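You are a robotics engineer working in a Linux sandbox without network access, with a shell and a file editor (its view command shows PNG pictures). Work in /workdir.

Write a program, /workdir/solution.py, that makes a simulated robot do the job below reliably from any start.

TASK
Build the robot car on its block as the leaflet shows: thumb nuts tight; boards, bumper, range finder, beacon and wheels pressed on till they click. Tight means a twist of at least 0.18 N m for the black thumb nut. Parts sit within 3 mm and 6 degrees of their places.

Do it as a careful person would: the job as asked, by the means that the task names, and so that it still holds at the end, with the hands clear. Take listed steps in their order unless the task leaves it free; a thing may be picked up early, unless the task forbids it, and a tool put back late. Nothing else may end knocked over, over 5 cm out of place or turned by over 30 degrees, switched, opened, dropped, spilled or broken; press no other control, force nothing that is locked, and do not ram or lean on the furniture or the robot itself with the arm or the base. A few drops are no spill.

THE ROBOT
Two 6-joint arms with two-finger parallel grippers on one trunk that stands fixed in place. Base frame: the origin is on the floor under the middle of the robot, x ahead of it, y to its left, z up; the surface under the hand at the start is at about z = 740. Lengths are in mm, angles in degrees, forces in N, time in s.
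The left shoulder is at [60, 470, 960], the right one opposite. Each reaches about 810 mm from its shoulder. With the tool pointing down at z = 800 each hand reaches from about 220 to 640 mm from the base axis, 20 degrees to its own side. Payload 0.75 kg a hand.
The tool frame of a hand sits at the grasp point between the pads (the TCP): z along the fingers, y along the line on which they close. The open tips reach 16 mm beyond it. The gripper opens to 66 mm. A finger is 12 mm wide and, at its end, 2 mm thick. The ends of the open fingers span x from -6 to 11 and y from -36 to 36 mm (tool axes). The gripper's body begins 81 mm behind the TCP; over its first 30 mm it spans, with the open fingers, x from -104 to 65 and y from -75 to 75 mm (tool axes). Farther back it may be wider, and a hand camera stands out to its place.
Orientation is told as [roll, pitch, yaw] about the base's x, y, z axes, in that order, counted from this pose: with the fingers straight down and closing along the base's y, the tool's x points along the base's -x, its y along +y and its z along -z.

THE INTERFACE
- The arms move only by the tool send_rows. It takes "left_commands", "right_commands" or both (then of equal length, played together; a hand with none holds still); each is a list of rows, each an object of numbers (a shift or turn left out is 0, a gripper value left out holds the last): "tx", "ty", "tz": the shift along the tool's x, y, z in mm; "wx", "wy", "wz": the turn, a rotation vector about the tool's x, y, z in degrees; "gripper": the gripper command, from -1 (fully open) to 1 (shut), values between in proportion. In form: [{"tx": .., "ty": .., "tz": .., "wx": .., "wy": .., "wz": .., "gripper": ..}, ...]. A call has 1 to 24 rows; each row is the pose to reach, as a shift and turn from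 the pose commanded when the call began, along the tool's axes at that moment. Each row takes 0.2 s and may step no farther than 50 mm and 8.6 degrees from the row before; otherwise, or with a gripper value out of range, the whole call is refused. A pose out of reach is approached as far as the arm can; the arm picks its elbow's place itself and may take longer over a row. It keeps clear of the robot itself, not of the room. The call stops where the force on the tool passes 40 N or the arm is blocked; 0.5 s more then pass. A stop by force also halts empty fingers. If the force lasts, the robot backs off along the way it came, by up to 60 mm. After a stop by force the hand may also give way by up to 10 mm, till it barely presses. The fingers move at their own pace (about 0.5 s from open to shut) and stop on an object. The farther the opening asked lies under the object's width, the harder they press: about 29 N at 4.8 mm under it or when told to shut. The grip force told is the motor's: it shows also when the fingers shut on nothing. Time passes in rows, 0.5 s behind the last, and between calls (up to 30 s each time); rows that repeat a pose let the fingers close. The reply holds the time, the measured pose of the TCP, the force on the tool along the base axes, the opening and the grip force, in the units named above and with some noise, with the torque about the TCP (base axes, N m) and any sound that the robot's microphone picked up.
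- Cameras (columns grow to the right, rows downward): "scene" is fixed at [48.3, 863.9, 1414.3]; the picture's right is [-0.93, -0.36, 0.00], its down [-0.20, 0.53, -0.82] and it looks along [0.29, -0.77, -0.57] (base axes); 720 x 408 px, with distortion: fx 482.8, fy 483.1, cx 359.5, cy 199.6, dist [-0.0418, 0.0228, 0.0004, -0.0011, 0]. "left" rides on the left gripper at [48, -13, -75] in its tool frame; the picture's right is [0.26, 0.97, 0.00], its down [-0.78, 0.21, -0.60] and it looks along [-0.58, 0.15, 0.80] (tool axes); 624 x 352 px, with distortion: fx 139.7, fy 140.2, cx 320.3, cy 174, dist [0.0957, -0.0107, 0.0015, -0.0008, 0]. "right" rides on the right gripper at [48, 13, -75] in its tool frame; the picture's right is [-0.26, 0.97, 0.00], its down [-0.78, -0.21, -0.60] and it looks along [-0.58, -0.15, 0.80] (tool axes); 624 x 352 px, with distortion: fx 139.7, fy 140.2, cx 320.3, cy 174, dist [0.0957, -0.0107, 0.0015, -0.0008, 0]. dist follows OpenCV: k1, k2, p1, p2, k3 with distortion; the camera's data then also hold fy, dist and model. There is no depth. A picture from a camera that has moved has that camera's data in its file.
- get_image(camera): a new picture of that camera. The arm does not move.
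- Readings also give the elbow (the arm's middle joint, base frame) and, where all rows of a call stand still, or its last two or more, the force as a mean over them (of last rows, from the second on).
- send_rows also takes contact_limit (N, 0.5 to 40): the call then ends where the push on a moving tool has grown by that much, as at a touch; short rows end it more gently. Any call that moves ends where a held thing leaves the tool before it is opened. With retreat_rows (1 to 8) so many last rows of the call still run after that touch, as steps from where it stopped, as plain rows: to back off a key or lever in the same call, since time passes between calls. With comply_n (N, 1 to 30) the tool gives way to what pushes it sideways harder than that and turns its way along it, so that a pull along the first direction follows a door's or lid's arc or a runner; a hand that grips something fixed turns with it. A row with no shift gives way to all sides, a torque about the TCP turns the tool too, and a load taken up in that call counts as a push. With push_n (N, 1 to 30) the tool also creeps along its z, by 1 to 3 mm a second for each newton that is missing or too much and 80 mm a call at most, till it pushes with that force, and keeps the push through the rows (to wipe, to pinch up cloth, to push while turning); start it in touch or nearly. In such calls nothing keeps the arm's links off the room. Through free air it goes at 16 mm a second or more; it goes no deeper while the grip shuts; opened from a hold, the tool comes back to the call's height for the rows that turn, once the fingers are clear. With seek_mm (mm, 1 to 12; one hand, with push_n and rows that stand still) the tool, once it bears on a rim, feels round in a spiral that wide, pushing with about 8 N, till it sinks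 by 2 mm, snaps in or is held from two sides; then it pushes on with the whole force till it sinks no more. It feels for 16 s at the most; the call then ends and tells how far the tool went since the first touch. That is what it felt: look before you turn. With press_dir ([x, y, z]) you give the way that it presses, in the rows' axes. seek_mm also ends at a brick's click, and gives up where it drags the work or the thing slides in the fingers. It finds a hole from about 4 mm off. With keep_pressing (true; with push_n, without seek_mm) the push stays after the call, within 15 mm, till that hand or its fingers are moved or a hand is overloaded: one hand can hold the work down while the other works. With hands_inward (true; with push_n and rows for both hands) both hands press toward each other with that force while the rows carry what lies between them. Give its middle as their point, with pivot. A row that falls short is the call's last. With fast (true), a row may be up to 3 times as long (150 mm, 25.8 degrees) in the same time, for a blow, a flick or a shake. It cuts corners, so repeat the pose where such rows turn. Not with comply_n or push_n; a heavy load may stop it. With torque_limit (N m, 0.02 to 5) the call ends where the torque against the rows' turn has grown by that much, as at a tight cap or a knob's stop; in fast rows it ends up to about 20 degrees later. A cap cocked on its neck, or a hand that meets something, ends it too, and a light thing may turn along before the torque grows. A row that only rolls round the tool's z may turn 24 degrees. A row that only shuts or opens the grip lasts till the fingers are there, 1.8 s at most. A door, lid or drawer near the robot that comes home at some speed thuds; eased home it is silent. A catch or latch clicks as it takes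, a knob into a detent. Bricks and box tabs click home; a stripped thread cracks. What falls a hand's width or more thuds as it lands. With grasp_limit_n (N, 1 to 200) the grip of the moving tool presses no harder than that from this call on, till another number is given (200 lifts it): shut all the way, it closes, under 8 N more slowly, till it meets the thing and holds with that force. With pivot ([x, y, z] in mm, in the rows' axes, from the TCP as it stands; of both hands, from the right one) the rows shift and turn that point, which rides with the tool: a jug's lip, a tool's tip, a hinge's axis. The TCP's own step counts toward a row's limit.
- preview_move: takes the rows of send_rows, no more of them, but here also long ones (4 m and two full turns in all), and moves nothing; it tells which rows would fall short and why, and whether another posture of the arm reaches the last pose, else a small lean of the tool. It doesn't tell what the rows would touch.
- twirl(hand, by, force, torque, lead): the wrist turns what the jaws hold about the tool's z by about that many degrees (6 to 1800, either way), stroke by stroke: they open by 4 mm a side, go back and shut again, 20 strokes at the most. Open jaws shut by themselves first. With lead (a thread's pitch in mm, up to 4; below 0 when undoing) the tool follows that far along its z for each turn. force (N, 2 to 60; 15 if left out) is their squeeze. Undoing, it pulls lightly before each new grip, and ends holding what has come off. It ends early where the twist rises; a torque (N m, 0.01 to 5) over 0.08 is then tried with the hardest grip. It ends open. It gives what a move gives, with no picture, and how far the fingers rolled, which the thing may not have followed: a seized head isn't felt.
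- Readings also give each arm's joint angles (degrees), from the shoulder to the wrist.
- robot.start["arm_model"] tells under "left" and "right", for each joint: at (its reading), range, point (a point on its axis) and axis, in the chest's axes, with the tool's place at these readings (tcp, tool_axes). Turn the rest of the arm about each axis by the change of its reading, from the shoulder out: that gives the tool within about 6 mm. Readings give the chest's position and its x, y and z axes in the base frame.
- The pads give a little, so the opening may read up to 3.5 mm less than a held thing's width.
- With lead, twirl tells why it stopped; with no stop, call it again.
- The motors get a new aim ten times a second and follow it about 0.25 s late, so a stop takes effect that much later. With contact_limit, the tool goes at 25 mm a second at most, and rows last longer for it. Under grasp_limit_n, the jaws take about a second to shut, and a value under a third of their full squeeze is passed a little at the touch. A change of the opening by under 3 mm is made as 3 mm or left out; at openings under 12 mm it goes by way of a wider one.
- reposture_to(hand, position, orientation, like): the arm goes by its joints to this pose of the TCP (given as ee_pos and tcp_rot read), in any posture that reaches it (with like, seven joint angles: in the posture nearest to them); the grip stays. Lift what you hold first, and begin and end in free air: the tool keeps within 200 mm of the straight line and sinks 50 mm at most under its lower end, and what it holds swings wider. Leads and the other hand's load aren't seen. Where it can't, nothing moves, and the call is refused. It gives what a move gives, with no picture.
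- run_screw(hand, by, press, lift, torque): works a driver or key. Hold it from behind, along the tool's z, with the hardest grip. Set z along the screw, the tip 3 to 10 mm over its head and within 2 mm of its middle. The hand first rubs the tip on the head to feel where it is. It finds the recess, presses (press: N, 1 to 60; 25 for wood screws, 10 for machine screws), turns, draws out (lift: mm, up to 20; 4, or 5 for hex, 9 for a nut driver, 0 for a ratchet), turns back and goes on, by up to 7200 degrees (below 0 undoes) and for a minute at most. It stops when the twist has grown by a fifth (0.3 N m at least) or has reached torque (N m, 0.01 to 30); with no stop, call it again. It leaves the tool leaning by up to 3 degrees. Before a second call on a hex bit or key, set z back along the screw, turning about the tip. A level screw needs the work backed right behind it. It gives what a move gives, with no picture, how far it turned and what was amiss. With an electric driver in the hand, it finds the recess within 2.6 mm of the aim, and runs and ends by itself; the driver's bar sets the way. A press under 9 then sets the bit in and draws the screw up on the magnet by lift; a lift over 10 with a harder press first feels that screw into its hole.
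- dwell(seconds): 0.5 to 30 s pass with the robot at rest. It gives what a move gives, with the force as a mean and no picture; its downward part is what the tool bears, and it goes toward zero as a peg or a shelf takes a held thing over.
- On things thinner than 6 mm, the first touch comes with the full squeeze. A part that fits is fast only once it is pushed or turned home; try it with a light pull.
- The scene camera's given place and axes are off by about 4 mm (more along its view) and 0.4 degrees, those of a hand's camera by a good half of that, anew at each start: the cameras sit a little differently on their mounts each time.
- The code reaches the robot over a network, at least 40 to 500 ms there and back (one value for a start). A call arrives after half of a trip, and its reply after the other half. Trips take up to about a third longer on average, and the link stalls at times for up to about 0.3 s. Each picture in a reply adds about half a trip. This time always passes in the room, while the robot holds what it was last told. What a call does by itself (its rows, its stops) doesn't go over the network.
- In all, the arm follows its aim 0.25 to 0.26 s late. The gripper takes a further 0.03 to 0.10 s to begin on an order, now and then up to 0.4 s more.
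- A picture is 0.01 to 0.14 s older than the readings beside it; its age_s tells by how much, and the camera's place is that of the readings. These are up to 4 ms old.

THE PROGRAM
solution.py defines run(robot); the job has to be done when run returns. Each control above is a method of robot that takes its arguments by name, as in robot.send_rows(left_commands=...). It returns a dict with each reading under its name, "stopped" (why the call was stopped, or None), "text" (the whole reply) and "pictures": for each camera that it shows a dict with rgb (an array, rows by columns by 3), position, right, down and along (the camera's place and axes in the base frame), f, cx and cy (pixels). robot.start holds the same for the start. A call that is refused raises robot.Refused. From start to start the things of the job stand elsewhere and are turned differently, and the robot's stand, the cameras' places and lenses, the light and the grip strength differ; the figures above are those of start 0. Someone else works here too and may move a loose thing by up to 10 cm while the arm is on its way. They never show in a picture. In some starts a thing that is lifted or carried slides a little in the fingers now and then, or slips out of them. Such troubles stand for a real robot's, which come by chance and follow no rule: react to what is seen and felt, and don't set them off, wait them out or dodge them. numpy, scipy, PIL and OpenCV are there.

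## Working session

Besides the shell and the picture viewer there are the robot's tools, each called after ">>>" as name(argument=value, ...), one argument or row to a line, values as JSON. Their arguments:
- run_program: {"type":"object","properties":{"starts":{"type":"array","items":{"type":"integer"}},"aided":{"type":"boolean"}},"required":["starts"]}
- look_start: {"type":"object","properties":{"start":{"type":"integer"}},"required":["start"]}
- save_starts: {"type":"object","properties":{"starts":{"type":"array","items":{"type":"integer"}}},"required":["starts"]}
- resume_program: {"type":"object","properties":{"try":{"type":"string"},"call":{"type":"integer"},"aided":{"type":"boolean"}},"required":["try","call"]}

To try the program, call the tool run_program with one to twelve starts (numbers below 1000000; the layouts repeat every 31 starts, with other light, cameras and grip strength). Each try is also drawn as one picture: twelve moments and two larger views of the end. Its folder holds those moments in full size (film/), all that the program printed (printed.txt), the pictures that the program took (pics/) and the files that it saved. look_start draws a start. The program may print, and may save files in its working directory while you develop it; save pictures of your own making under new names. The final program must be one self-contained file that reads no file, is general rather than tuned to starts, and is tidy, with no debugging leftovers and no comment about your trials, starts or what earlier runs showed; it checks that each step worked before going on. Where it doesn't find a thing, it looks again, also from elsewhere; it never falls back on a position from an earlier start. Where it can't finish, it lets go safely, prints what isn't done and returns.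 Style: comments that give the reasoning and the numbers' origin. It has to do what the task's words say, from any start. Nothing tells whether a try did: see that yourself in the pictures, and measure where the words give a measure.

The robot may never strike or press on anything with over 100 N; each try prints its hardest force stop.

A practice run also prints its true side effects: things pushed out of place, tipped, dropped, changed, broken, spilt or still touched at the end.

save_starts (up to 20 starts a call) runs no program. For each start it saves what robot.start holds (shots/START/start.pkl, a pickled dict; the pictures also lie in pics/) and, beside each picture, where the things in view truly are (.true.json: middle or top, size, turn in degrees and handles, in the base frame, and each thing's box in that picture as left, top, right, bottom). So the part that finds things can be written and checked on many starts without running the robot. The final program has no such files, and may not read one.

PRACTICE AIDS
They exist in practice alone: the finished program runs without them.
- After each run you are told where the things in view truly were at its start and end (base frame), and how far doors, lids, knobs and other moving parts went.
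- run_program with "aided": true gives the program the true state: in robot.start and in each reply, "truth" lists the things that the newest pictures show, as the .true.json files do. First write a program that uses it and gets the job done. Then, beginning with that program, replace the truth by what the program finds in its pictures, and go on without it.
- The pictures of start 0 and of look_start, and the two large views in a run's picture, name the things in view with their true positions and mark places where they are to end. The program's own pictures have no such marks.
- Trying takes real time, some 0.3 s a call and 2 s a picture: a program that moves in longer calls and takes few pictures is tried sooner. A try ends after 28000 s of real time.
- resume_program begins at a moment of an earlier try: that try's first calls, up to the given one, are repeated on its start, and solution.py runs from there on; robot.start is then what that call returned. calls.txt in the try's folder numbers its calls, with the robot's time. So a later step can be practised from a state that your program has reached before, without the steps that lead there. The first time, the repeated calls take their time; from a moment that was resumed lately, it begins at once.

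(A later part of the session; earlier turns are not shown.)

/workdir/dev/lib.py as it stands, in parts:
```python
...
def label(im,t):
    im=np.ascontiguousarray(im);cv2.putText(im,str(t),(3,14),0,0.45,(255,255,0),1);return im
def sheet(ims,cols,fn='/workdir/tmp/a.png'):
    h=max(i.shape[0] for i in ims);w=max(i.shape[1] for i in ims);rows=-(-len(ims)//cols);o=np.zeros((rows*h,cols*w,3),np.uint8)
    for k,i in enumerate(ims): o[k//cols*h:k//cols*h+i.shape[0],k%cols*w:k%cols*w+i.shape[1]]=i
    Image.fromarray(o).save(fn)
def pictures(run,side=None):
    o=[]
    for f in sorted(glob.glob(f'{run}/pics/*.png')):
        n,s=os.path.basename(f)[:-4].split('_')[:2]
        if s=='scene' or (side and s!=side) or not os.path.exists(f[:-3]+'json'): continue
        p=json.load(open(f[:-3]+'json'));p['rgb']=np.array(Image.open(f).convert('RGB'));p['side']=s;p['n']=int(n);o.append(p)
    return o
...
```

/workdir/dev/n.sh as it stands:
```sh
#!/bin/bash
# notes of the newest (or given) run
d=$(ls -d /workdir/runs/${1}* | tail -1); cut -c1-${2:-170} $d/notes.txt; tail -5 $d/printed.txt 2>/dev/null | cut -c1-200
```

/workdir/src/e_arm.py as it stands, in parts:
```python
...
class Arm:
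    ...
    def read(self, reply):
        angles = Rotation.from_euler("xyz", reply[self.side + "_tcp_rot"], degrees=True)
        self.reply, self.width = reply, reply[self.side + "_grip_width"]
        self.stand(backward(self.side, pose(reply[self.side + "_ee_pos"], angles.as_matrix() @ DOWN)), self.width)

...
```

```bash
cd /workdir && cat src/h_plan.py src/g_bench.py
```

```text
# ----------------------------------------------------------------------------------------------
# Planning: which hand takes a part how, and where it is set down if one grip can't do it all.
# ----------------------------------------------------------------------------------------------

def finger_points(s):
    """Points on a finger: rings round the wedge, close together at its tip, and some on the rest."""
    wedge, *rest = finger_model(s)
    tip, waist = wedge.corners[[0, 1, 3, 2]], wedge.corners[[4, 5, 7, 6]]
    rings = [tip + (waist - tip) * share for share in (0, 0.05, 0.1, 0.17, 0.25, 0.35, 0.47, 0.6, 0.8, 1)]
    return np.vstack([ring + (np.roll(ring, 1, 0) - ring) * share for ring in rings for share in (0, 1 / 3, 2 / 3)]
                     + [surface(rest, 60)[0]] + [solid.corners for solid in rest])


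# The rail, the hand camera, the housing opposite it and the wrist, within the span that the task tells.
BODY = [box((-25, 25), (-75, 75), (-111, -81), DARK), box((25, 66), (-30, 30), (-111, -70), DARK),
        box((-104, -25), (-35, 35), (-135, -90), DARK), box((-35, 35), (-35, 35), (-240, -111), DARK)]
FINGER_POINTS = [finger_points(s) for s in SIDES]
BODY_POINTS = np.vstack([surface(BODY, 200)[0]] + [solid.corners for solid in BODY])
STEEPEST = 62.0         # degrees from upright; beyond it the rail meets the table
RELEASE = 5.0           # mm that the jaws open to let go
LIFT, HOVER = 22.0, 14.0    # mm that a part is lifted off the table, and held over its entry
NUT_PLAY = 6.0          # mm that the jaws open to go back round a nut
LEG_RISK = 3.0          # each grip and set-down is a risk of its own, as much as a very awkward posture
STANDOFF = 45.0         # mm from which the hand looks at a thing and comes in


def hand_points(opening):
    """The hand's outside, and the room each point needs: more, the farther it is from the tips."""
    points = np.vstack([p + Y * s * opening / 2 for s, p in zip(SIDES, FINGER_POINTS)] + [BODY_POINTS])
    return points, np.minimum(0.06 * (16 - points[:, 2]), 7)


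OUTLINE = hand_points(30)[0][ConvexHull(hand_points(30)[0]).vertices]


def clearance(obstacles, points, margins=0.0, enough=15.0):
    """The least room between these points and the obstacles, beyond the margins."""
    margins, least = np.broadcast_to(margins, len(points)), enough
    for node in obstacles:
        p = apply(inverse(node.world()), points)
        near = np.maximum(node.low - p, p - node.high).max(1) - margins < least
        if near.any():
            least = min(least, (distance(node.solids, p[near]) - margins[near]).min())
    return least


def backed(T, by):
    return T @ flat(0, 0, -by)


def strain(arm, tools, rise):
    """How awkward it is for an arm to take these poses and to rise from them; inf if it can't.
    Near the stretched arm a millimetre takes degrees of the shoulder, which has the most friction."""
    raised = tools.copy()
    raised[..., 2, 3] += rise
    q = arm.joints(np.array([tools, raised]))
    lean = np.degrees(np.arccos(np.clip(-tools[..., 2, 2], -1, 1)))
    room = np.minimum(q - LOWEST, HIGHEST - q).min((0, -1))
    cost = ((lean / 45) ** 2 + (q[0, ..., 5] / 250) ** 2 + 5 / (np.abs(room) + 1)
            + 4 * np.exp((LOWEST[2] - q[..., 2].min(0)) / 12))
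    return np.where((lean < STEEPEST) & (room > 1.2), cost, np.inf)


class Leg:
    """One hand carries a part, held by a grip, from one pose to another; the last leg ends in its seat."""

    def __init__(self, part, arm, grip, start, end, last, cost):
        self.part, self.arm, self.grip = part, arm, grip
        self.start, self.end, self.last, self.cost = start, end, last, cost


def efforts(arms, tools, rise):
    """The strain of these poses for one arm, then for the other; inf where the hand meets the table."""
    cost = np.full((len(arms), len(tools)), np.inf)
    possible = np.nonzero(tools[:, 2, 2] < 0)[0]
    possible = possible[(tools[possible, 2, :3] @ OUTLINE.T).min(1) + tools[possible, 2, 3] > TABLE_TOP]
    cost[:, possible] = [strain(arm, tools[possible], rise) for arm in arms]
    return cost.ravel()


def crowding(part, T, grip, seated, obstacles):
    """The cost of the hand's lack of room at a pose of the part, and on its way in or out."""
    points, margins = hand_points(min(grip.opening, grip.width + RELEASE) if seated else grip.opening)
    swept = np.vstack([apply(backed(grip.shut if seated else grip.T, by), points) for by in (0, 20, STANDOFF)])
    own = clearance([part], apply(part.world(), swept), 0.0, 4.0)
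    aside = part.out * (1, 1, 0) * RELEASE * seated              # a wheel clicks before it is quite home
    room = clearance(obstacles, apply(T, swept) + aside, np.tile(margins, 3), 4.0) if own > 0.3 else 0
    return 0.25 * (4 - room) + max(1.5 - own, 0) if room > 0.3 else np.inf


def cheapest(arms, part, grips, stops, goals, obstacles):
    """The first leg of the cheapest chain of up to three from where the part is, by way of stops, to
    one of the goals; with no goals, to any stop.

    cost holds a row for each pose of the part and a column for each hand and grip. Room for the
    hand is dear to work out, so it is only added where the cheapest chain passes.
    """
    starts = part.twins(part.world())
    poses = np.array(starts + stops + goals)
    kind = np.repeat([0, 1, 2], [len(starts), len(stops), len(goals)])
    meets, holds = np.array([grip.T for grip in grips]), np.array([grip.shut for grip in grips])
    cost = np.array([efforts(arms, T @ holds, part.entry + HOVER) if k == 2 else efforts(arms, T @ meets, LIFT)
                     for T, k in zip(poses, kind)])
    cost += np.tile([grip.cost for grip in grips], len(arms))
    turned_over = poses[:, 2, :3] @ poses[0, 2, :3] < 0.99
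    cost[np.ix_(turned_over, np.tile([grip.rough for grip in grips], len(arms)))] = np.inf
    cost[np.ix_(kind == 2, np.tile([not part.fits_by(grip) for grip in grips], len(arms)))] = np.inf
    columns = np.nonzero(np.isfinite(cost).sum(0) > 1)[0]
    cost, checked = cost[:, columns], set()
    while len(columns):
        total, trail, best = np.where(kind == 0, 0.0, np.inf), [], (np.inf, 0, 0)
        for depth in range(3 if stops and goals else 1):
            rows = np.nonzero(total + LEG_RISK < best[0])[0]
            if not len(rows):
                break
            taken = total[rows, None] + cost[rows]
            left = taken.min(0) + cost + LEG_RISK
            trail.append((rows[taken.argmin(0)], left.argmin(1)))
            total = left.min(1)
            finished = np.where(kind == kind[-1], total, np.inf)
            best = min(best, (finished.min(), depth, finished.argmin()))
            total[kind != 1] = np.inf
        if not np.isfinite(best[0]) or kind[-1] == 0:
            break
        chain, end = [], best[2]
        for came_from, held_by in trail[best[1]::-1]:
            chain.append((came_from[held_by[end]], held_by[end], end))
            end = chain[-1][0]
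        fresh = {(row, column) for a, column, b in chain for row in (a, b)} - checked
        for row, column in fresh or [chain[-1][:2]]:
            arm, grip = arms[columns[column] // len(grips)], grips[columns[column] % len(grips)]
            if not fresh:
                return Leg(part, arm, grip, poses[row], poses[chain[-1][2]], kind[chain[-1][2]] == 2, best[0])
            cost[row, column] += crowding(part, poses[row], grip, kind[row] == 2, obstacles)
            if arm.over_platform(arm.joints(poses[row] @ grip.T), np.vstack([OUTLINE, OUTLINE - Z * STANDOFF])) < 3:
                cost[row, column] = np.inf
        checked |= fresh
    return None


def askew(part):
    """The level grips, turned about the vertical: with them the tool can lean toward a far part that
    lies across its way."""
    up, grips = part.world()[2, :3], []
    for grip, yaw in itertools.product(part.grips, (15, -15, 30, -30, 45, -45)):
        width = (grip.width + 10 * np.sin(np.radians(abs(yaw)))) / np.cos(np.radians(yaw))      # a tip is 10 wide
        if abs(grip.T[:3, 1] @ up) < 0.05 and grip.T[:3, 2] @ up < -0.4 and width < FULLY_OPEN - 3:
            pinch = pose(apply(grip.T, PINCH))
            grips.append(Grip(pinch @ pose(R=turn(up * yaw)) @ inverse(pinch) @ grip.T, width, 12,
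                              grip.cost + 3 + abs(yaw) / 10, rough=True))
    return grips


def free_poses(part, rests, obstacles):
    """Poses on the table with room round the part and its grip near both arms: for each of these
    rests and each yaw the best three."""
    free = np.uint8(relief(obstacles) == 0)
    free[:TABLE_AREA[0][0] - MAP_CORNER[0]] = 0
    room = cv2.distanceTransform(free, cv2.DIST_L2, 3)
    places, poses = lattice((230, 470), (-210, 210), 10), []
    for R in rests:
        for yaw in range(0, 360, 15):
            T = part.resting(turn(Z * yaw) @ R)
            T = shifted(T, -apply(T @ part.grips[0].T, PINCH) * (1, 1, 0))
            least = room[on_map(places[:, None] + apply(T, np.vstack([part.skin[0], part.corners[::3]])))].min(1)
            worth = np.where(least > 8, np.minimum(least, 40) - 0.15 * np.linalg.norm(places - (310, 0, 0), axis=1), -np.inf)
            for _ in range(3):
                if np.isfinite(worth.max()):
                    poses.append(shifted(T, places[worth.argmax()]))
                    worth[np.linalg.norm(places - places[worth.argmax()], axis=1) < 50] = -np.inf
    return poses


def plan(arms, part, goals, obstacles):
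    """The next leg of a part's way to one of the goals, or None."""
    leg = cheapest(arms, part, part.grips, [], goals, obstacles) if goals else None
    if leg is not None and leg.cost < 3 * LEG_RISK + 0.5:        # two legs cost that much at best
        return leg
    # It is set down as it lies now, or upright; only if that doesn't do, on any face.
    rests = part.rests()
    now = max((T[:3, :3] for R in rests for T in part.twins(pose(R=R))), key=lambda R: R[2] @ part.world()[2, :3])
    for choice in ([now] + [np.eye(3)] * int(now[2, 2] < 0.7 and part.axis[2]), [now] + rests):
        if leg := cheapest(arms, part, part.grips + askew(part), free_poses(part, choice, obstacles), goals, obstacles):
            break
    return leg


def stroke(arms, nut, seat, obstacles):
    """The hand, the grip and the yaws with which a nut on its stud can be turned farthest at a time.

    A hand that has to lean to reach the nut swings round it on a cone.
    """
    yaws, best = np.arange(0, -720, -4), (0, None)
    turns = np.array([seat @ flat(0, 0, 0, yaw) for yaw in yaws])
    points, margins = hand_points(nut.grips[0].width + NUT_PLAY)
    for grip in sorted((g for g in nut.grips if g.T[2, 2] < -0.5 and g.T[1, 1] > 0), key=lambda g: g.T[2, 2]):
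        tools = turns @ grip.T
        for arm in arms:
            good = strain(arm, tools, nut.thread + 6) < 3.2
            if min(good.sum() * 2, 300) <= best[0]:
                continue
            room = [ok and clearance(obstacles, apply(T, points), margins, 1.0) >= 1
                    for ok, T in zip(good[:90], tools)]
            good &= np.tile(room, 2)
            joined = good[1:] & good[:-1] & (np.abs(np.diff(arm.joints(tools), axis=0)).max(1) < 15)
            ends = np.nonzero(np.diff(np.r_[0, joined, 0]))[0].reshape(-1, 2)
            for first, last in ends:
                spare = max(last - first - 75, 0) // 2
                run = yaws[first + spare:last + 1 - spare]
                best = max(best, (min(run[0] - run[-1], 300), (arm, grip, run)), key=lambda b: b[0])
    return best[1]


# ----------------------------------------------------------------------------------------------
# The bench: calibrating both arms on the chassis and finding the parts.
# ----------------------------------------------------------------------------------------------

# Poses of the right hand as (place, lean, spin); the left hand mirrors them. From the overview the
# middle of the table shows clear of the fingers; the survey's views together cover its own half.
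PARKED = ((280, -470, 1000), 0, 0)
OVERVIEW = ((400, -110, 975), 28, -55)
SURVEY = (((520, -200, 930), 0, -120), ((440, -440, 930), 0, -100), ((300, -220, 930), 0, 0),
          ((280, -120, 930), 0, 60), ((560, -80, 930), 35, 120), ((600, -360, 930), 35, 120),
          ((440, -400, 930), 20, 120))
TABLE_AREA = (200, 800), (-580, 580)       # y from the chassis, which stands in the table's middle
AGREES = 0.2            # edges of the right model agree by 0.3 to 0.8, those of a wrong one by about 0.1
ON_TABLE = (6, 6, 0.3, 0.2, 0.2, 8)        # how a thing found on the table may be off: in x, y and yaw


def station(side, place, lean, spin):
    mirror = 1 if side == "right" else -1
    return leaning(side, np.multiply(place, (1, mirror, 1)), lean, spin * mirror)


class Bench:
    """What is known of the room. Its frame is the base's as the first arm reads it over the chassis."""

    def __init__(self, robot):
        self.arms = [Arm(robot, side) for side in ("right", "left")]
        self.table = Node("table", np.eye(4), [box((190, 920), (-620, 620), (700, TABLE_TOP), TABLE)])
        self.chassis = Node("chassis", np.eye(4), chassis_model())
        self.block = Node("block", np.eye(4), block_model(), self.chassis)
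        self.studs = Node("studs", np.eye(4), stud_model(), self.chassis)
        self.leaflet = Node("leaflet", np.eye(4), leaflet_model())
        self.fixed = [self.table]
        self.unseen = [Node("shanks", np.eye(4), [rod((s * 75, 0), 3.1, (0, 44), LIGHT) for s in SIDES], self.chassis)]
        self.parts = kit()
        self.deck, self.stand = self.part("deck"), Node("stand", np.eye(4), stand_model())
        self.breadboard = self.part("breadboard")

    def part(self, name):
        return next(p for p in self.parts if p.name == name)

    def known(self):
        return self.fixed + [p for p in self.parts if p.found]

    def with_last(self, node):
        """What is known, with this last: where it touches something, the edge then counts as its own."""
        return [other for other in self.known() if other is not node] + [node]

    def car(self):
        return [self.block, self.chassis] + [p for p in self.parts if p.fitted]

    def viewpoints(self, arm, target, away, spins, least_lean=0):
        """For each spin the most upright pose, if any, from which the target shows just clear of the fingertips."""
        for spin in spins:
            for lean in range(least_lean, 60, 5):
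                R = leaning(arm.side, target, lean, spin)[:3, :3]
                T = pose(target - R @ (35, 0, away), R)
                if arm.slack(T) > 5.5 and clearance(self.known(), apply(T, hand_points(FULLY_OPEN)[0])) > 12:
                    yield T
                    break

    def adapt(self, arm, picture):
        """Learn a camera's colour cast from the table, and its mount and blur from the fingers."""
        e = Evidence(arm.view(picture), [self.table], arm.fingers)
        index, shows = e.pixels(apply(inverse(e.view.camera.T), lattice((300, 640), (-400, 400), 10) + Z * TABLE_TOP))
        arm.balance = arm.balance * TABLE / np.median(e.view.image.reshape(-1, 3)[index[shows]], 0)
        view = arm.view(picture)
        arm.camera.expect((4, 4, 6, 0.05, 0.05, 0.05))
        snap(view, arm.fingers, arm.fingers, arm.camera, grid(evenly(6, 2), evenly(6, 2), evenly(12, 2), [0], [0], [0]), 24)
        fit([view], arm.fingers, [arm.camera], arm.fingers, (12, 8, 5, 3))

        def likeness(blur):
            view.blur = blur
            best = np.sort(Edges(view, arm.fingers, arm.fingers, 2).correlation.max(1))
            return best[-len(best) // 3:].mean()

        arm.blur = max((0.7, 0.9, 1.2, 1.5, 1.9), key=likeness)

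    def sight_car(self, arm, view, reaches=(6, 3), guess=None):
        agreement = arm.sight(view, self.known() + arm.fingers, [], self.car(), reaches, guess)
        return agreement[self.chassis][0]

    def calibrate(self, arm):
        """Find the chassis, then look at it in different postures to part the joints' offsets."""
        place, lean, spin = OVERVIEW
        for shift in ((0, 0, 0), (-40, 30, 20), (40, -30, 0)):
            arm.follow(arm.arc(station(arm.side, np.add(place, shift), lean, spin)), width=FULLY_OPEN)
            picture = arm.look()
            self.adapt(arm, picture)
            view = arm.view(picture)
            score, T = search([Evidence(view, [self.table], arm.fingers)], surface(self.chassis.solids, 300),
                              [flat(0, 0, CHASSIS_TOP)], range(-12, 13, 6), lattice((420, 640), (-170, 170), 6))
            if T is None:
                continue
            if self.chassis not in self.fixed:
                self.chassis.T, self.table.T = flat(*T[:3, 3]), flat(0, T[1, 3], 0)
                self.fixed += [self.block, self.chassis, self.studs]
            # First by its outline alone: from far off, one guide would be taken for the next.
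            outline = [self.block, Node("plate", np.eye(4), self.chassis.solids[:2], self.chassis)]
            arm.sight(view, [self.table] + outline + arm.fingers, [], outline, (20, 20, 14, 10, 6),
                      self.chassis.T @ inverse(T) @ arm.tool.T)
            arm.covariance = np.diag(arm.UNKNOWN ** 2)      # that step was too long to be linear
            agreement = self.sight_car(arm, view, (6, 4, 3))
            note("chassis", arm.side, score, step_of(T), agreement, arm.error[:9], arm.blur)
            if agreement > 0.25:
                break
            arm.forget()
        else:
            raise Failed("the chassis wasn't found")
        if arm is self.arms[0]:                # the search's coarse place needn't stay in the frame
            self.chassis.T = shifted(self.chassis.T, -arm.error[6:9] * (1, 1, 0))
            arm.error[6:8] = 0
            arm.stand(arm.q, arm.width)
        evidence = [Evidence(view, self.known(), arm.fingers)]
        across = wrap(heading(self.chassis.T[:3, 3] - SHOULDERS[arm.side]) + 90, 180)
        return evidence + [self.glance(arm, T, (10, 6, 3))
                           for T in self.viewpoints(arm, self.chassis.T[:3, 3], 130, (-across, 180 - across))]

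    def glance(self, arm, T=None, reaches=(5, 3)):
        if T is not None:
            arm.follow(arm.arc(T), width=FULLY_OPEN)
        view, before = arm.view(), arm.tool.T
        agreement = self.sight_car(arm, view, reaches)
        note("glance", arm.side, agreement, step_of(inverse(before) @ arm.tool.T))
        return Evidence(view, self.known(), arm.fingers)

    def park(self, arm):
        arm.follow(arm.arc(station(arm.side, *PARKED)))

    def survey(self):
        evidence = []
        for arm in self.arms:
            arm.anchor()
        self.park(self.arms[1])
        for arm in self.arms:
            evidence += self.calibrate(arm)
            evidence += [self.glance(arm, station(arm.side, *s)) for s in SURVEY]
            self.park(arm)
        return evidence

    def fit_on_table(self, node, T, evidence, reaches=(5, 3), count=3):
        """Put a thing where a search saw it and fit it to the nearest pictures that show it."""
        node.T, node.parent = T, None
        node.expect(ON_TABLE, pose(node.centre()))
        return fit(showing(node, evidence)[:count], self.with_last(node), [node], [node], reaches)[node][0]

    def explain(self, node, evidence):
        for e in evidence:
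            e.explain(self.known(), e.view.window([node], 4))

    def find_leaflet(self, evidence):
        """Its lower edge is a line with bare table before it and at its ends, and none behind it."""
        cells = lattice((540, 900), (-540, 540), 6)
        odd = oddness(evidence, cells + Z * (TABLE_TOP + 2)).reshape(61, -1)
        behind = lattice((6, 30), (-204, 204), 12)
        bare = np.vstack([lattice((-18, -6), (-204, 204), 12), lattice((0, 12), (-246, -222), 6),
                          lattice((0, 12), (222, 246), 6)])
        shifts, best = lattice((620, 800), (-240, 240), 6), (0.3, None)
        for yaw in range(-24, 25, 2):
            at = [((shifts[:, None] + apply(flat(0, 0, 0, yaw), p) - cells[0]) / 6 + 0.5).astype(int) for p in (behind, bare)]
            inside, outside = (odd[i[..., 0].clip(0, 60), i[..., 1]].mean(1) for i in at)
            k = (inside - outside).argmax()
            best = max(best, (inside[k] - outside[k], flat(*shifts[k, :2], TABLE_TOP, yaw)), key=lambda b: b[0])
        if best[1] is not None:
            agreement = self.fit_on_table(self.leaflet, best[1], evidence, (10, 6, 4), 5)
            note("leaflet", best[0], agreement, step_of(best[1]), step_of(self.leaflet.T))
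            self.fixed.append(self.leaflet)
            self.explain(self.leaflet, evidence)

    def guess(self, part, evidence, shifts, R):
        """Search for a part that lies turned by R; returns its score and pose."""
        period = part.period if abs((R @ part.axis)[2]) > 0.9 else 360
        return search(evidence, part.skin, [part.resting(R)], range(0, period or 1, 15), shifts)

    def judge(self, part, T, evidence):
        """Fit a guess, and the same turned end for end. Returns the better one's agreement and pose.

        A wheel or the breadboard looks alike both ways from afar, so it is taken to face as it did.
        """
        faced, middle, fits = part.T[:3, :3] @ Y, pose(apply(T, part.middle)), []
        for start in (T, middle @ flat(0, 0, 0, 180) @ inverse(middle) @ T):
            if (part.axis[2] and part is not self.breadboard) or start[:3, 1] @ faced > -0.01 or abs(start[2, 1]) > 0.7:
                fits.append((self.fit_on_table(part, start, evidence), part.T))
        return max(fits, key=lambda f: f[0])

    def find_all(self, evidence):
        """What explains the most comes first, so that no small part is seen in a corner of a big one."""
        self.find_leaflet(evidence)
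        shifts = {part: lattice(*TABLE_AREA, 5) + Y * self.chassis.T[1, 3] for part in self.parts}
        shifts[self.deck] -= Z * self.stand.low[2]
        guesses, tries = {}, dict.fromkeys(self.parts, 4)
        while wanted := [p for p in self.parts if not p.found and tries[p]]:
            for part in wanted:
                if part not in guesses:
                    guesses[part] = self.guess(part, evidence, shifts[part], part.lying)
            part = max(wanted, key=lambda p: (guesses[p][0] - 0.15) * p.size)
            score, T = guesses.pop(part)
            if T is None:
                tries[part] = 0
                continue
            tries[part] -= 1
            part.T = np.eye(4)
            agreement, part.T = self.judge(part, T, evidence)
            note("find", part.name, score, agreement, part.centre().round(), round(heading(part.T[:3, 0])))
            if agreement > AGREES:
                part.found = True
                self.explain(part, evidence)
                guesses = {p: g for p, g in guesses.items() if g[1] is None
                           or norm(apply(g[1], p.middle) - part.centre()) > (p.size + part.size) / 2}
            else:
                shifts[part] = shifts[part][np.linalg.norm((shifts[part] - apply(T, part.middle))[:, :2], axis=1) > 20]
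        for kind in ("motor", "wheel"):                       # of a pair, each lies on its own side
            left, right = self.part("left " + kind), self.part("right " + kind)
            if left.found and right.found and left.centre()[1] < right.centre()[1]:
                left.T, right.T = right.T, left.T
        if self.deck.found:
            self.stand.T = self.deck.T.copy()
            self.fixed.append(self.stand)
```

```bash
cd /workdir && dev/n.sh 049_start11 200 | grep -n -E "leg |TROUBLE|SLID|width|gripping|there\?" | head -60; dev/n.sh 049_start11 200 | awk '/leg long spacer/{f=1} f{print; c++} c>50{exit}'
```

```text
41:leg left motor left 10.29 True lean [48, 48] [-20.    0.   13.5] slant 0 
42:there? left motor 0.50 else 0.38 0.25 0.55 6.06
45:gripping left motor [0.62 0.7  0.35]
46:width 15.60 18.20
55:leg right motor right 4.82 True lean [24, 24] [ 4.  0. 14.] slant 0 
56:there? right motor 0.44 else 0.64 0.47 0.31 0.66
59:gripping right motor [-0.46 -0.21 -0.81]
60:width 17.20 18.20
69:leg cell pack left 8.32 True lean [48, 48] [ 0.  0. 17.] slant 0 
70:there? cell pack 0.76 else 0.53 0.76 0.02 0.04
73:gripping cell pack [ 0.38 -0.82  0.54]
74:width 30.20 29.60
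83:leg motor clamp right 9.82 True lean [42, 42] [  0. -12.   7.] slant 0 
84:there? motor clamp 0.28 else 0.54 0.26 5.42 0.78
87:gripping motor clamp [-0.01 -0.63 -1.1 ]
88:width 21.20 22.40
97:leg bumper left 8.79 False lean [6, 6] [-2.  0. 13.] slant 0 
98:there? bumper 0.63 else 0.76 0.63 0.03 0.01
101:gripping bumper [-0.11  0.47 -0.37]
102:width 16.80 17.50
106:leg bumper left 5.18 True lean [36, 36] [-2.  0. 13.] slant 0 
107:there? bumper 0.61 else 0.73 0.25 19.28 179.94
110:gripping bumper [-0.32  0.5  -0.7 ]
111:width 16.80 17.50
121:leg driver board right 5.87 True lean [0, 0] [0.  0.  5.5] slant 0 
122:there? driver board 0.44 else 0.56 0.44 0.02 0.03
125:gripping driver board [-0.57 -0.48 -0.57]
126:width 42.00 43.00
127:TROUBLE the driver board fell out of the jaws
135:leg driver board right 5.77 True lean [0, 0] [0.  0.  5.5] slant 0 
136:there? driver board 0.44 else 0.56 0.44 0.07 0.23
139:gripping driver board [-0.02 -1.21 -0.15]
140:width 42.00 43.00
149:leg long spacer right 3.92 True lean [12, 12] [ 0.  0. 28.] slant 0 
150:there? long spacer 0.56 else 0.57 0.61 0.03 0.00
153:gripping long spacer [-0.72 -0.14 -0.6 ]
154:width 14.60 15.60
156:TROUBLE the long spacer fell out of the jaws
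176:leg long spacer right 30.57 False lean [24, 23] [-0. -0. 20.] slant 0 ROUGH
177:there? long spacer 0.00 else 0.16 0.15 4.07 1.62
178:TROUBLE the long spacer isn't where it was
195:TROUBLE no hand has the reach and the room for the long spacer
210:TROUBLE no hand has the reach and the room for the long spacer
226:TROUBLE no hand has the reach and the room for the long spacer
242:TROUBLE no hand has the reach and the room for the long spacer
258:TROUBLE no hand has the reach and the room for the long spacer
274:TROUBLE no hand has the reach and the room for the long spacer
leg long spacer right 3.92 True lean [12, 12] [ 0.  0. 28.] slant 0 
there? long spacer 0.56 else 0.57 0.61 0.03 0.00
  #221 see 0.62/47 cell  0.64 tool [0.0 -0.0 0.2 -0.0 -0.0 -0.0] part [0.0 0.0 0.0 -0.0 0.0 2.1]
  #223 see 0.47/57 drive 0.40 tool [-0.1 -0.2 -0.1 -0.1 -0.0 -0.0] part [0.1 0.1 0.0 0.0 0.0 0.0]
gripping long spacer [-0.72 -0.14 -0.6 ]
width 14.60 15.60
  #229 see 0.35/67 drive 0.42 tool [0.0 0.0 0.1 0.0 0.0 -0.0] part [0.2 0.1 0.0 0.1 0.8 -0.0]
TROUBLE the long spacer fell out of the jaws
glance right 0.43 [ 0.22  0.   -0.03  0.07  0.02  0.02]
glance right 0.42 [-0.3  -0.33 -0.16  0.05 -0.05  0.02]
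glance right 0.38 [-0.25  0.07  0.   -0.03 -0.03  0.01]
seek long spacer 1.00 0.25 [429. -94. 767.] 7.00
seek askew 0.28 [430. -94. 760.] -0.50
seek long spacer 1.00 0.14 [ 437. -194.  760.] -0.01
seek askew 0.21 [ 437. -196.  753.] -8.04
seek long spacer 0.85 0.22 [ 444. -192.  748.] -0.00
seek askew 0.25 [ 443. -190.  757.] 6.64
seek long spacer 0.85 0.31 [440. -86. 748.] -0.00
seek askew 0.34 [439. -87. 743.] -5.76
seek long spacer 0.85 0.32 [456. -87. 748.] -0.00
seek askew 0.25 [456. -85. 738.] -12.95
seek long spacer 0.85 0.17 [ 436. -190.  760.] -0.00
seek askew 0.22 [ 436. -191.  761.] -0.50
seek long spacer 0.85 0.34 [429. -94. 760.] -0.00
seek askew 0.33 [430. -94. 752.] -7.62
seek long spacer 0.85 0.40 [531. -30. 803.] 43.00
seek askew 0.37 [531. -30. 802.] 40.99
leg long spacer right 30.57 False lean [24, 23] [-0. -0. 20.] slant 0 ROUGH
there? long spacer 0.00 else 0.16 0.15 4.07 1.62
TROUBLE the long spacer isn't where it was
glance right 0.42 [ 0.53 -0.27  0.02  0.03  0.05  0.01]
glance right 0.49 [-0.97 -0.29  0.09  0.01 -0.15 -0.02]
glance right 0.45 [-0.11  0.83 -0.58 -0.07  0.03  0.03]
seek long spacer 1.00 0.18 [533. -29. 803.] 43.00
seek long spacer 1.00 0.15 [ 455. -182.  760.] -0.00
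seek askew 0.21 [ 461. -185.  763.] 1.79
seek long spacer 1.00 0.17 [633. 133. 760.] -0.00
seek askew 0.26 [626. 139. 751.] -10.00
seek long spacer 0.85 0.30 [ 446. -193.  748.] 0.00
seek askew 0.30 [ 447. -190.  755.] 7.23
seek long spacer 0.85 0.18 [ 443. -193.  760.] -0.00
seek askew 0.21 [ 443. -194.  763.] 2.59
seek long spacer 0.85 0.19 [ 455. -182.  760.] -0.00
seek askew 0.22 [ 459. -187.  762.] 0.68
seek long spacer 0.85 0.36 [431. -93. 760.] 0.00
seek askew 0.44 [433. -93. 762.] 1.44
TROUBLE no hand has the reach and the room for the long spacer
glance right 0.44 [ 0.19  0.12 -0.2   0.    0.01 -0.01]
glance right 0.47 [-0.27 -0.12 -0.54  0.01 -0.05  0.01]
glance right 0.38 [-0.2  -0.05 -0.22  0.02  0.01  0.06]
seek long spacer 1.00 0.33 [431. -93. 760.] -0.00
```

```bash
cd /workdir && cat dev/lib.py dev/harness.py; ls runs/049_start11 | head -30; ls runs/049_start11/pics | tail -30
```

```text
"offline: all of src in this namespace plus viewing helpers"
import glob,re,pickle,json,time,sys,os
P=lambda v:v
for f in sorted(glob.glob('/workdir/src/*.py')): exec(compile(open(f).read(),f,'exec'))
exec(open('/workdir/dev/harness.py').read())
from PIL import Image
def load(f): return Loader(open(f,'rb')).load()
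def label(im,t):
    im=np.ascontiguousarray(im);cv2.putText(im,str(t),(3,14),0,0.45,(255,255,0),1);return im
def sheet(ims,cols,fn='/workdir/tmp/a.png'):
    h=max(i.shape[0] for i in ims);w=max(i.shape[1] for i in ims);rows=-(-len(ims)//cols);o=np.zeros((rows*h,cols*w,3),np.uint8)
    for k,i in enumerate(ims): o[k//cols*h:k//cols*h+i.shape[0],k%cols*w:k%cols*w+i.shape[1]]=i
    Image.fromarray(o).save(fn)
def pictures(run,side=None):
    o=[]
    for f in sorted(glob.glob(f'{run}/pics/*.png')):
        n,s=os.path.basename(f)[:-4].split('_')[:2]
        if s=='scene' or (side and s!=side) or not os.path.exists(f[:-3]+'json'): continue
        p=json.load(open(f[:-3]+'json'));p['rgb']=np.array(Image.open(f).convert('RGB'));p['side']=s;p['n']=int(n);o.append(p)
    return o
def start_of(k):
    class R: start=pickle.load(open(f'/workdir/shots/{k}/start.pkl','rb'))
    return R
def see(a,p,w=66): a.stand(backward(a.side,camera_pose(p)@inverse(a.told_mount)),w)
def ovs(run,ns=None,cols=4,size=300):
    run=glob.glob(f'/workdir/runs/{run}*')[0];fs=sorted(glob.glob(run+'/ov*.jpg'));fs=[f for f in fs if ns is None or int(f[-8:-4]) in ns];ims=[]
    for f in fs:
        im=np.array(Image.open(f));k=size/max(im.shape[:2]);ims.append(label(cv2.resize(im,None,fx=k,fy=k,interpolation=cv2.INTER_AREA),f[-8:-4]))
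    sheet(ims,cols)
def offline(run,n):
    class R: start=Refused=None
    os.chdir('/workdir/tmp');b=resumed(R(),run,n);os.chdir('/workdir');return b
def why(b,p,end=True,top=3):
    obs=b.obstacles(p);ghost=Node('ghost',np.eye(4),p.solids)
    for a in b.arms:
        rows=[]
        for T in p.twins(b.seat(p) if end else p.world())[::3 if p.period==0 else 1]:
            tools=T@np.array([g.T for g in p.grips]);c=strain(a,tools,p.entry+HOVER if end else LIFT);ghost.T=T
            for k in np.nonzero(np.isfinite(c))[0]:
                g=p.grips[k];pts,m=hand_points(min(g.opening,g.width+RELEASE) if end else g.opening)
                sw=np.vstack([apply(backed(tools[k],by),pts) for by in (0,20,STANDOFF)])
                r=[(clearance([o],sw,np.tile(m,3),4.),o.name) for o in obs]+[(clearance([ghost],sw,0,4.),'own')]
                rows.append((min(r),np.degrees(np.arccos(-tools[k][2,2].clip(-1,1))),tools[k][2,0]>0,apply(g.T,PINCH),c[k]))
        rows.sort(key=lambda r:-r[0][0]);print(' ',p.name,'end' if end else 'start',a.side,len(rows),' '.join(f'[{r[0][0]:.1f} {r[0][1]} lean{r[1]:.0f} up{int(r[2])} {r[3].round()} c{r[4]:.1f}]' for r in rows[:top]))
def shot(run,n):
    "Builder and View as they were at debug picture n"
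    S=pickle.load(open(glob.glob(f'/workdir/runs/{run}*/st{n}.pkl')[0],'rb'))
    class R: start=pickle.load(open('/workdir/shots/0/start.pkl','rb'))
    b=Builder(R());restore(b,S);a=[x for x in b.arms if x.side==S['side']][0]
    v=a.view(R.start['pictures'][a.side]);v.image=S['image'].astype(np.float32);return b,a,v,b.part(S['part'])
def zoom(v,nodes,c,h,size=330,edges=True):
    T=v.camera.world();z=c-T[:3,3];z/=norm(z);x=np.cross(T[:3,1],z);x/=norm(x);y=np.cross(z,x)
    a=(np.arange(size)-size/2+.5)/size*2*h;A,B=np.meshgrid(a,a);uv=v.pixels(c+A[...,None]*x+B[...,None]*y).astype(np.float32)
    im=(255*(cv2.remap(v.image,uv,None,cv2.INTER_CUBIC).clip(0,255)/255)**.7).astype(np.uint8)
    l,t=np.maximum(uv.reshape(-1,2).min(0).astype(int)-2,0);r,b=np.minimum(uv.reshape(-1,2).max(0).astype(int)+3,(WIDTH,HEIGHT));col=draw(v,nodes,(l,t,r,b),4)[0]
    col=cv2.remap(col,(uv-np.float32([l,t])+.5)*4-.5,None,cv2.INTER_LINEAR).clip(0,255).astype(np.uint8)
    if edges: g=cv2.Canny(col,10,24)>0;im[g&(np.indices(g.shape).sum(0)%4<2)]=(255,0,255)
    return im
def dry(b):
    "make sends only record"
    b.sent=[]
    for a in b.arms:
        def snd(aims,width=None,a=a,**k):
            b.sent.append((a.side,a.aim.copy(),np.array(aims)));a.aim=np.array(aims[-1]);a.stand(a.aim.copy(),a.width if width is None else width)
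        a.send=snd
    return b
def shots(pat,name,held=None,fitted=False):
    o=[]
    for f in sorted(glob.glob(f'/workdir/runs/{pat}*/st*.pkl')):
        S=pickle.load(open(f,'rb'))
        if name in S['part'] and held in (None,any(a[2] for a in S['arms'])): o.append((f.split('/')[-2],int(f.split('st')[-1][:-4])))
    return o
def drawn(v,nodes,c,h,size=330):
    w=copy.copy(v);w.image=soften(draw(v,nodes)[0],2,.6);return zoom(w,[],c,h,size,False)
import pickle,time,os,sys
np.set_printoptions(suppress=True,linewidth=220,precision=2)
class Proxy:
    "counts and logs calls"
    def __init__(s,robot,n=0,verbose=False):
        s.robot,s.n,s.start,s.Refused,s.verbose,s.log=robot,n,robot.start,robot.Refused,verbose,open('log.txt','w')
    def __getattr__(s,name):
        def call(**kw):
            r=getattr(s.robot,name)(**kw);s.n+=1
            a={k:(len(v) if k.endswith('commands') else v) for k,v in kw.items()}
            print('####',s.n,name,a,'\n',r.get('text'),file=s.log,flush=True)
            return r
        return call
def _cls(n): return globals()[n]
def _new(n): c=globals()[n];return c.__new__(c)
class _Named:
    pass
class Saver(pickle.Pickler):
    def persistent_id(s,o):
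        if isinstance(o,Proxy): return 'robot'
        if (isinstance(o,type) or callable(o)) and globals().get(getattr(o,'__name__',''),None) is o and getattr(o,'__module__',None)==_cls.__module__: return 'g:'+o.__name__
class Loader(pickle.Unpickler):
    robot=None
    def persistent_load(s,p): return Loader.robot if p=='robot' else globals()[p[2:]]
def dump(o,f):
    with open(f,'wb') as h: Saver(h).dump(o)
def overlay(v,nodes,window=None,s=2,gamma=.75):
    window=window or (0,0,WIDTH,HEIGHT);l,t,r,b=window
    col,near,num,_=draw(v,nodes,window,s)
    im=cv2.resize(v.image[t:b,l:r],None,fx=s,fy=s,interpolation=cv2.INTER_CUBIC).clip(0,255);im=(255*(im/255)**gamma).astype(np.uint8)
    g=col.sum(2);e=np.zeros(g.shape,bool);e[:,1:]|=np.abs(np.diff(g,axis=1))>14;e[1:]|=np.abs(np.diff(g,axis=0))>14
    im[e]=(0.5*im[e]+0.5*np.array([255,40,255])).astype(np.uint8);return im
def note(*a):
    print(*[f'{x:.2f}' if isinstance(x,(float,np.floating)) else x for x in a],flush=True,file=NOTES)
NOTES=open('notes.txt','a') if 'runs' in os.getcwd() else sys.stdout
SHOW=[0]
def debug(b,arm,view,nodes,part,agreement,before,was):
    n=getattr(arm.robot,'n',0);f=lambda v:'['+' '.join(f'{x:.1f}' for x in v)+']'
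    ref=max((x for x in agreement if x is not part),key=lambda x:agreement[x][1])
    note(f'  #{n} see {agreement[part][0]:.2f}/{agreement[part][1]} {ref.name[:5]} {agreement[ref][0]:.2f} tool',f(step_of(inverse(before)@arm.tool.T)),'part',f(step_of(pose(-part.middle)@inverse(was)@part.T@pose(part.middle))))
    pickle.dump(dict(state(b),side=arm.side,part=part.name,image=view.image.astype(np.float16),extra=None),open(f'st{n}.pkl','wb'))
    l,t,r,bb=view.window([part],45)
    if r-l>8 and bb-t>8: cv2.imwrite(f'ov{n:04d}.jpg',overlay(view,nodes,(l,t,r,bb),3 if r-l<170 else 2)[...,::-1])
def state(b):
    nodes=[b.table,b.chassis,b.block,b.studs,b.leaflet,b.stand]+b.parts;nm=lambda n:None if n is None else n.name if n.name!='tool' else [a.side for a in b.arms if a.tool is n][0]
    plain=lambda o:{k:v for k,v in vars(o).items() if k in('T','found','fitted','votes','error','covariance','lag','lag_covariance','q','aim','width','balance','blur','told_mount','reply','clicked')}
    S=dict(nodes={n.name:(plain(n),nm(n.parent)) for n in nodes},fixed=[n.name for n in b.fixed],unseen=[(n.name,n.T,[s.corners for s in n.solids]) for n in b.unseen[1:]],arms=[(plain(a),a.camera.T,nm(a.held)) for a in b.arms])
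    for a in S['arms']: a[0]['reply']={k:v for k,v in a[0]['reply'].items() if k not in('pictures',)}
    return S
def restore(b,S):
    nodes={n.name:n for n in [b.table,b.chassis,b.block,b.studs,b.leaflet,b.stand]+b.parts};nodes.update({a.side:a.tool for a in b.arms});nodes[None]=None
    for k,(d,p) in S['nodes'].items(): d.pop('raised',0);vars(nodes[k]).update(d);nodes[k].parent=nodes[p]
    b.fixed=[nodes[k] for k in S['fixed']];b.unseen+=[Node(n,T,[Solid(c,DARK) for c in cs]) for n,T,cs in S['unseen']]
    for a,(d,C,h) in zip(b.arms,S['arms']): vars(a).update({k:v for k,v in d.items() if not k.startswith('lag') or d['lag'].ndim==1});a.camera.T=C;a.held=nodes[h];a.held and setattr(a.held,'grip',a.held.grips[0]);q=a.q;a.q=None;a.stand(q,a.width)
def checkpoint(b,what='',extra=None):
    n=b.arms[0].robot.n;S=state(b);S['extra']=extra;pickle.dump(S,open(f'cp{n}.pkl','wb'));note('== checkpoint',n,what)
def resumed(robot,run,n):
    import glob
    S=pickle.load(open(glob.glob(f'/workdir/runs/{run}*/cp{n}.pkl')[0],'rb'))
    robot=Proxy(robot,n);robot.start=pickle.load(open('/workdir/shots/0/start.pkl','rb'));b=Builder(robot);restore(b,S);b.extra=S['extra'];return b
def truth_of(b,name):
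    r=max((a.reply for a in b.arms),key=lambda r:r.get('time',0));t=r.get('truth') or []
    return [(x['centre'],x['yaw'],x.get('tilt')) for x in (t['things'] if isinstance(t,dict) else t) if name in x['name']]
_send=Arm.send
def send(a,aims,width=None,**kw):
    q0,a0=a.q.copy(),a.aim.copy();r=_send(a,aims,width,**kw)
    if 'runs' in os.getcwd():
        with open('moves.pkl','ab') as h: pickle.dump(dict(n=a.robot.n,side=a.side,q0=q0,a0=a0,aims=np.array(aims),q=a.q.copy(),lag=a.lag.copy(),F=a.reply[a.side+'_contact_force'],M=a.reply[a.side+'_wrist_torque'],t=a.reply['time'],held=a.held and a.held.name,stopped=r),h)
    return r
Arm.send=send
def moves(run):
    import glob
    o=[];h=open(glob.glob(f'/workdir/runs/{run}*')[0]+'/moves.pkl','rb')
    try:
        while 1: o.append(pickle.load(h))
    except EOFError: return o
def extra_text(r): return [l for l in r['text'].split('\n') if not l.startswith(('left_','right_','chest','time','left joints','right joints'))]
calls.txt
cp108.pkl
cp132.pkl
cp173.pkl
cp219.pkl
cp47.pkl
cp66.pkl
cp89.pkl
film
film.png
log.txt
moves.pkl
notes.txt
ov0050.jpg
ov0052.jpg
ov0056.jpg
ov0058.jpg
ov0060.jpg
ov0066.jpg
ov0069.jpg
ov0071.jpg
ov0079.jpg
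ov0081.jpg
ov0083.jpg
ov0089.jpg
ov0092.jpg
ov0094.jpg
ov0098.jpg
ov0100.jpg
ov0102.jpg
292_right.json
292_right.png
294_right.json
294_right.png
296_right.json
296_right.png
300_right.json
300_right.png
302_right.json
302_right.png
304_right.json
304_right.png
308_right.json
308_right.png
310_right.json
310_right.png
312_right.json
312_right.png
316_right.json
316_right.png
318_right.json
318_right.png
320_right.json
320_right.png
324_right.json
324_right.png
326_right.json
326_right.png
328_right.json
328_right.png
```

```bash
cd /workdir && ls runs/049_start11/pics | grep png | awk -F_ '$1>228 && $1<290' | tr '\n' ' '; cat > tmp/t1.py <<'E'
exec(open('/workdir/dev/lib.py').read())
ps=[p for p in pictures('/workdir/runs/049_start11') if 279<p['n']<300]
print([p['n'] for p in ps])
sheet([label(cv2.resize(p['rgb'][20:330,120:520],None,fx=1.5,fy=1.5,interpolation=cv2.INTER_CUBIC),p['n']) for p in ps[:4]],2)
E
python tmp/t1.py
```

```text
231_right.png 233_right.png 241_right.png 244_right.png 246_right.png 253_right.png 255_right.png 257_right.png 264_right.png 271_right.png 273_right.png 276_right.png 279_right.png 284_right.png 286_right.png 288_right.png [284, 286, 288, 292, 294, 296]
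```

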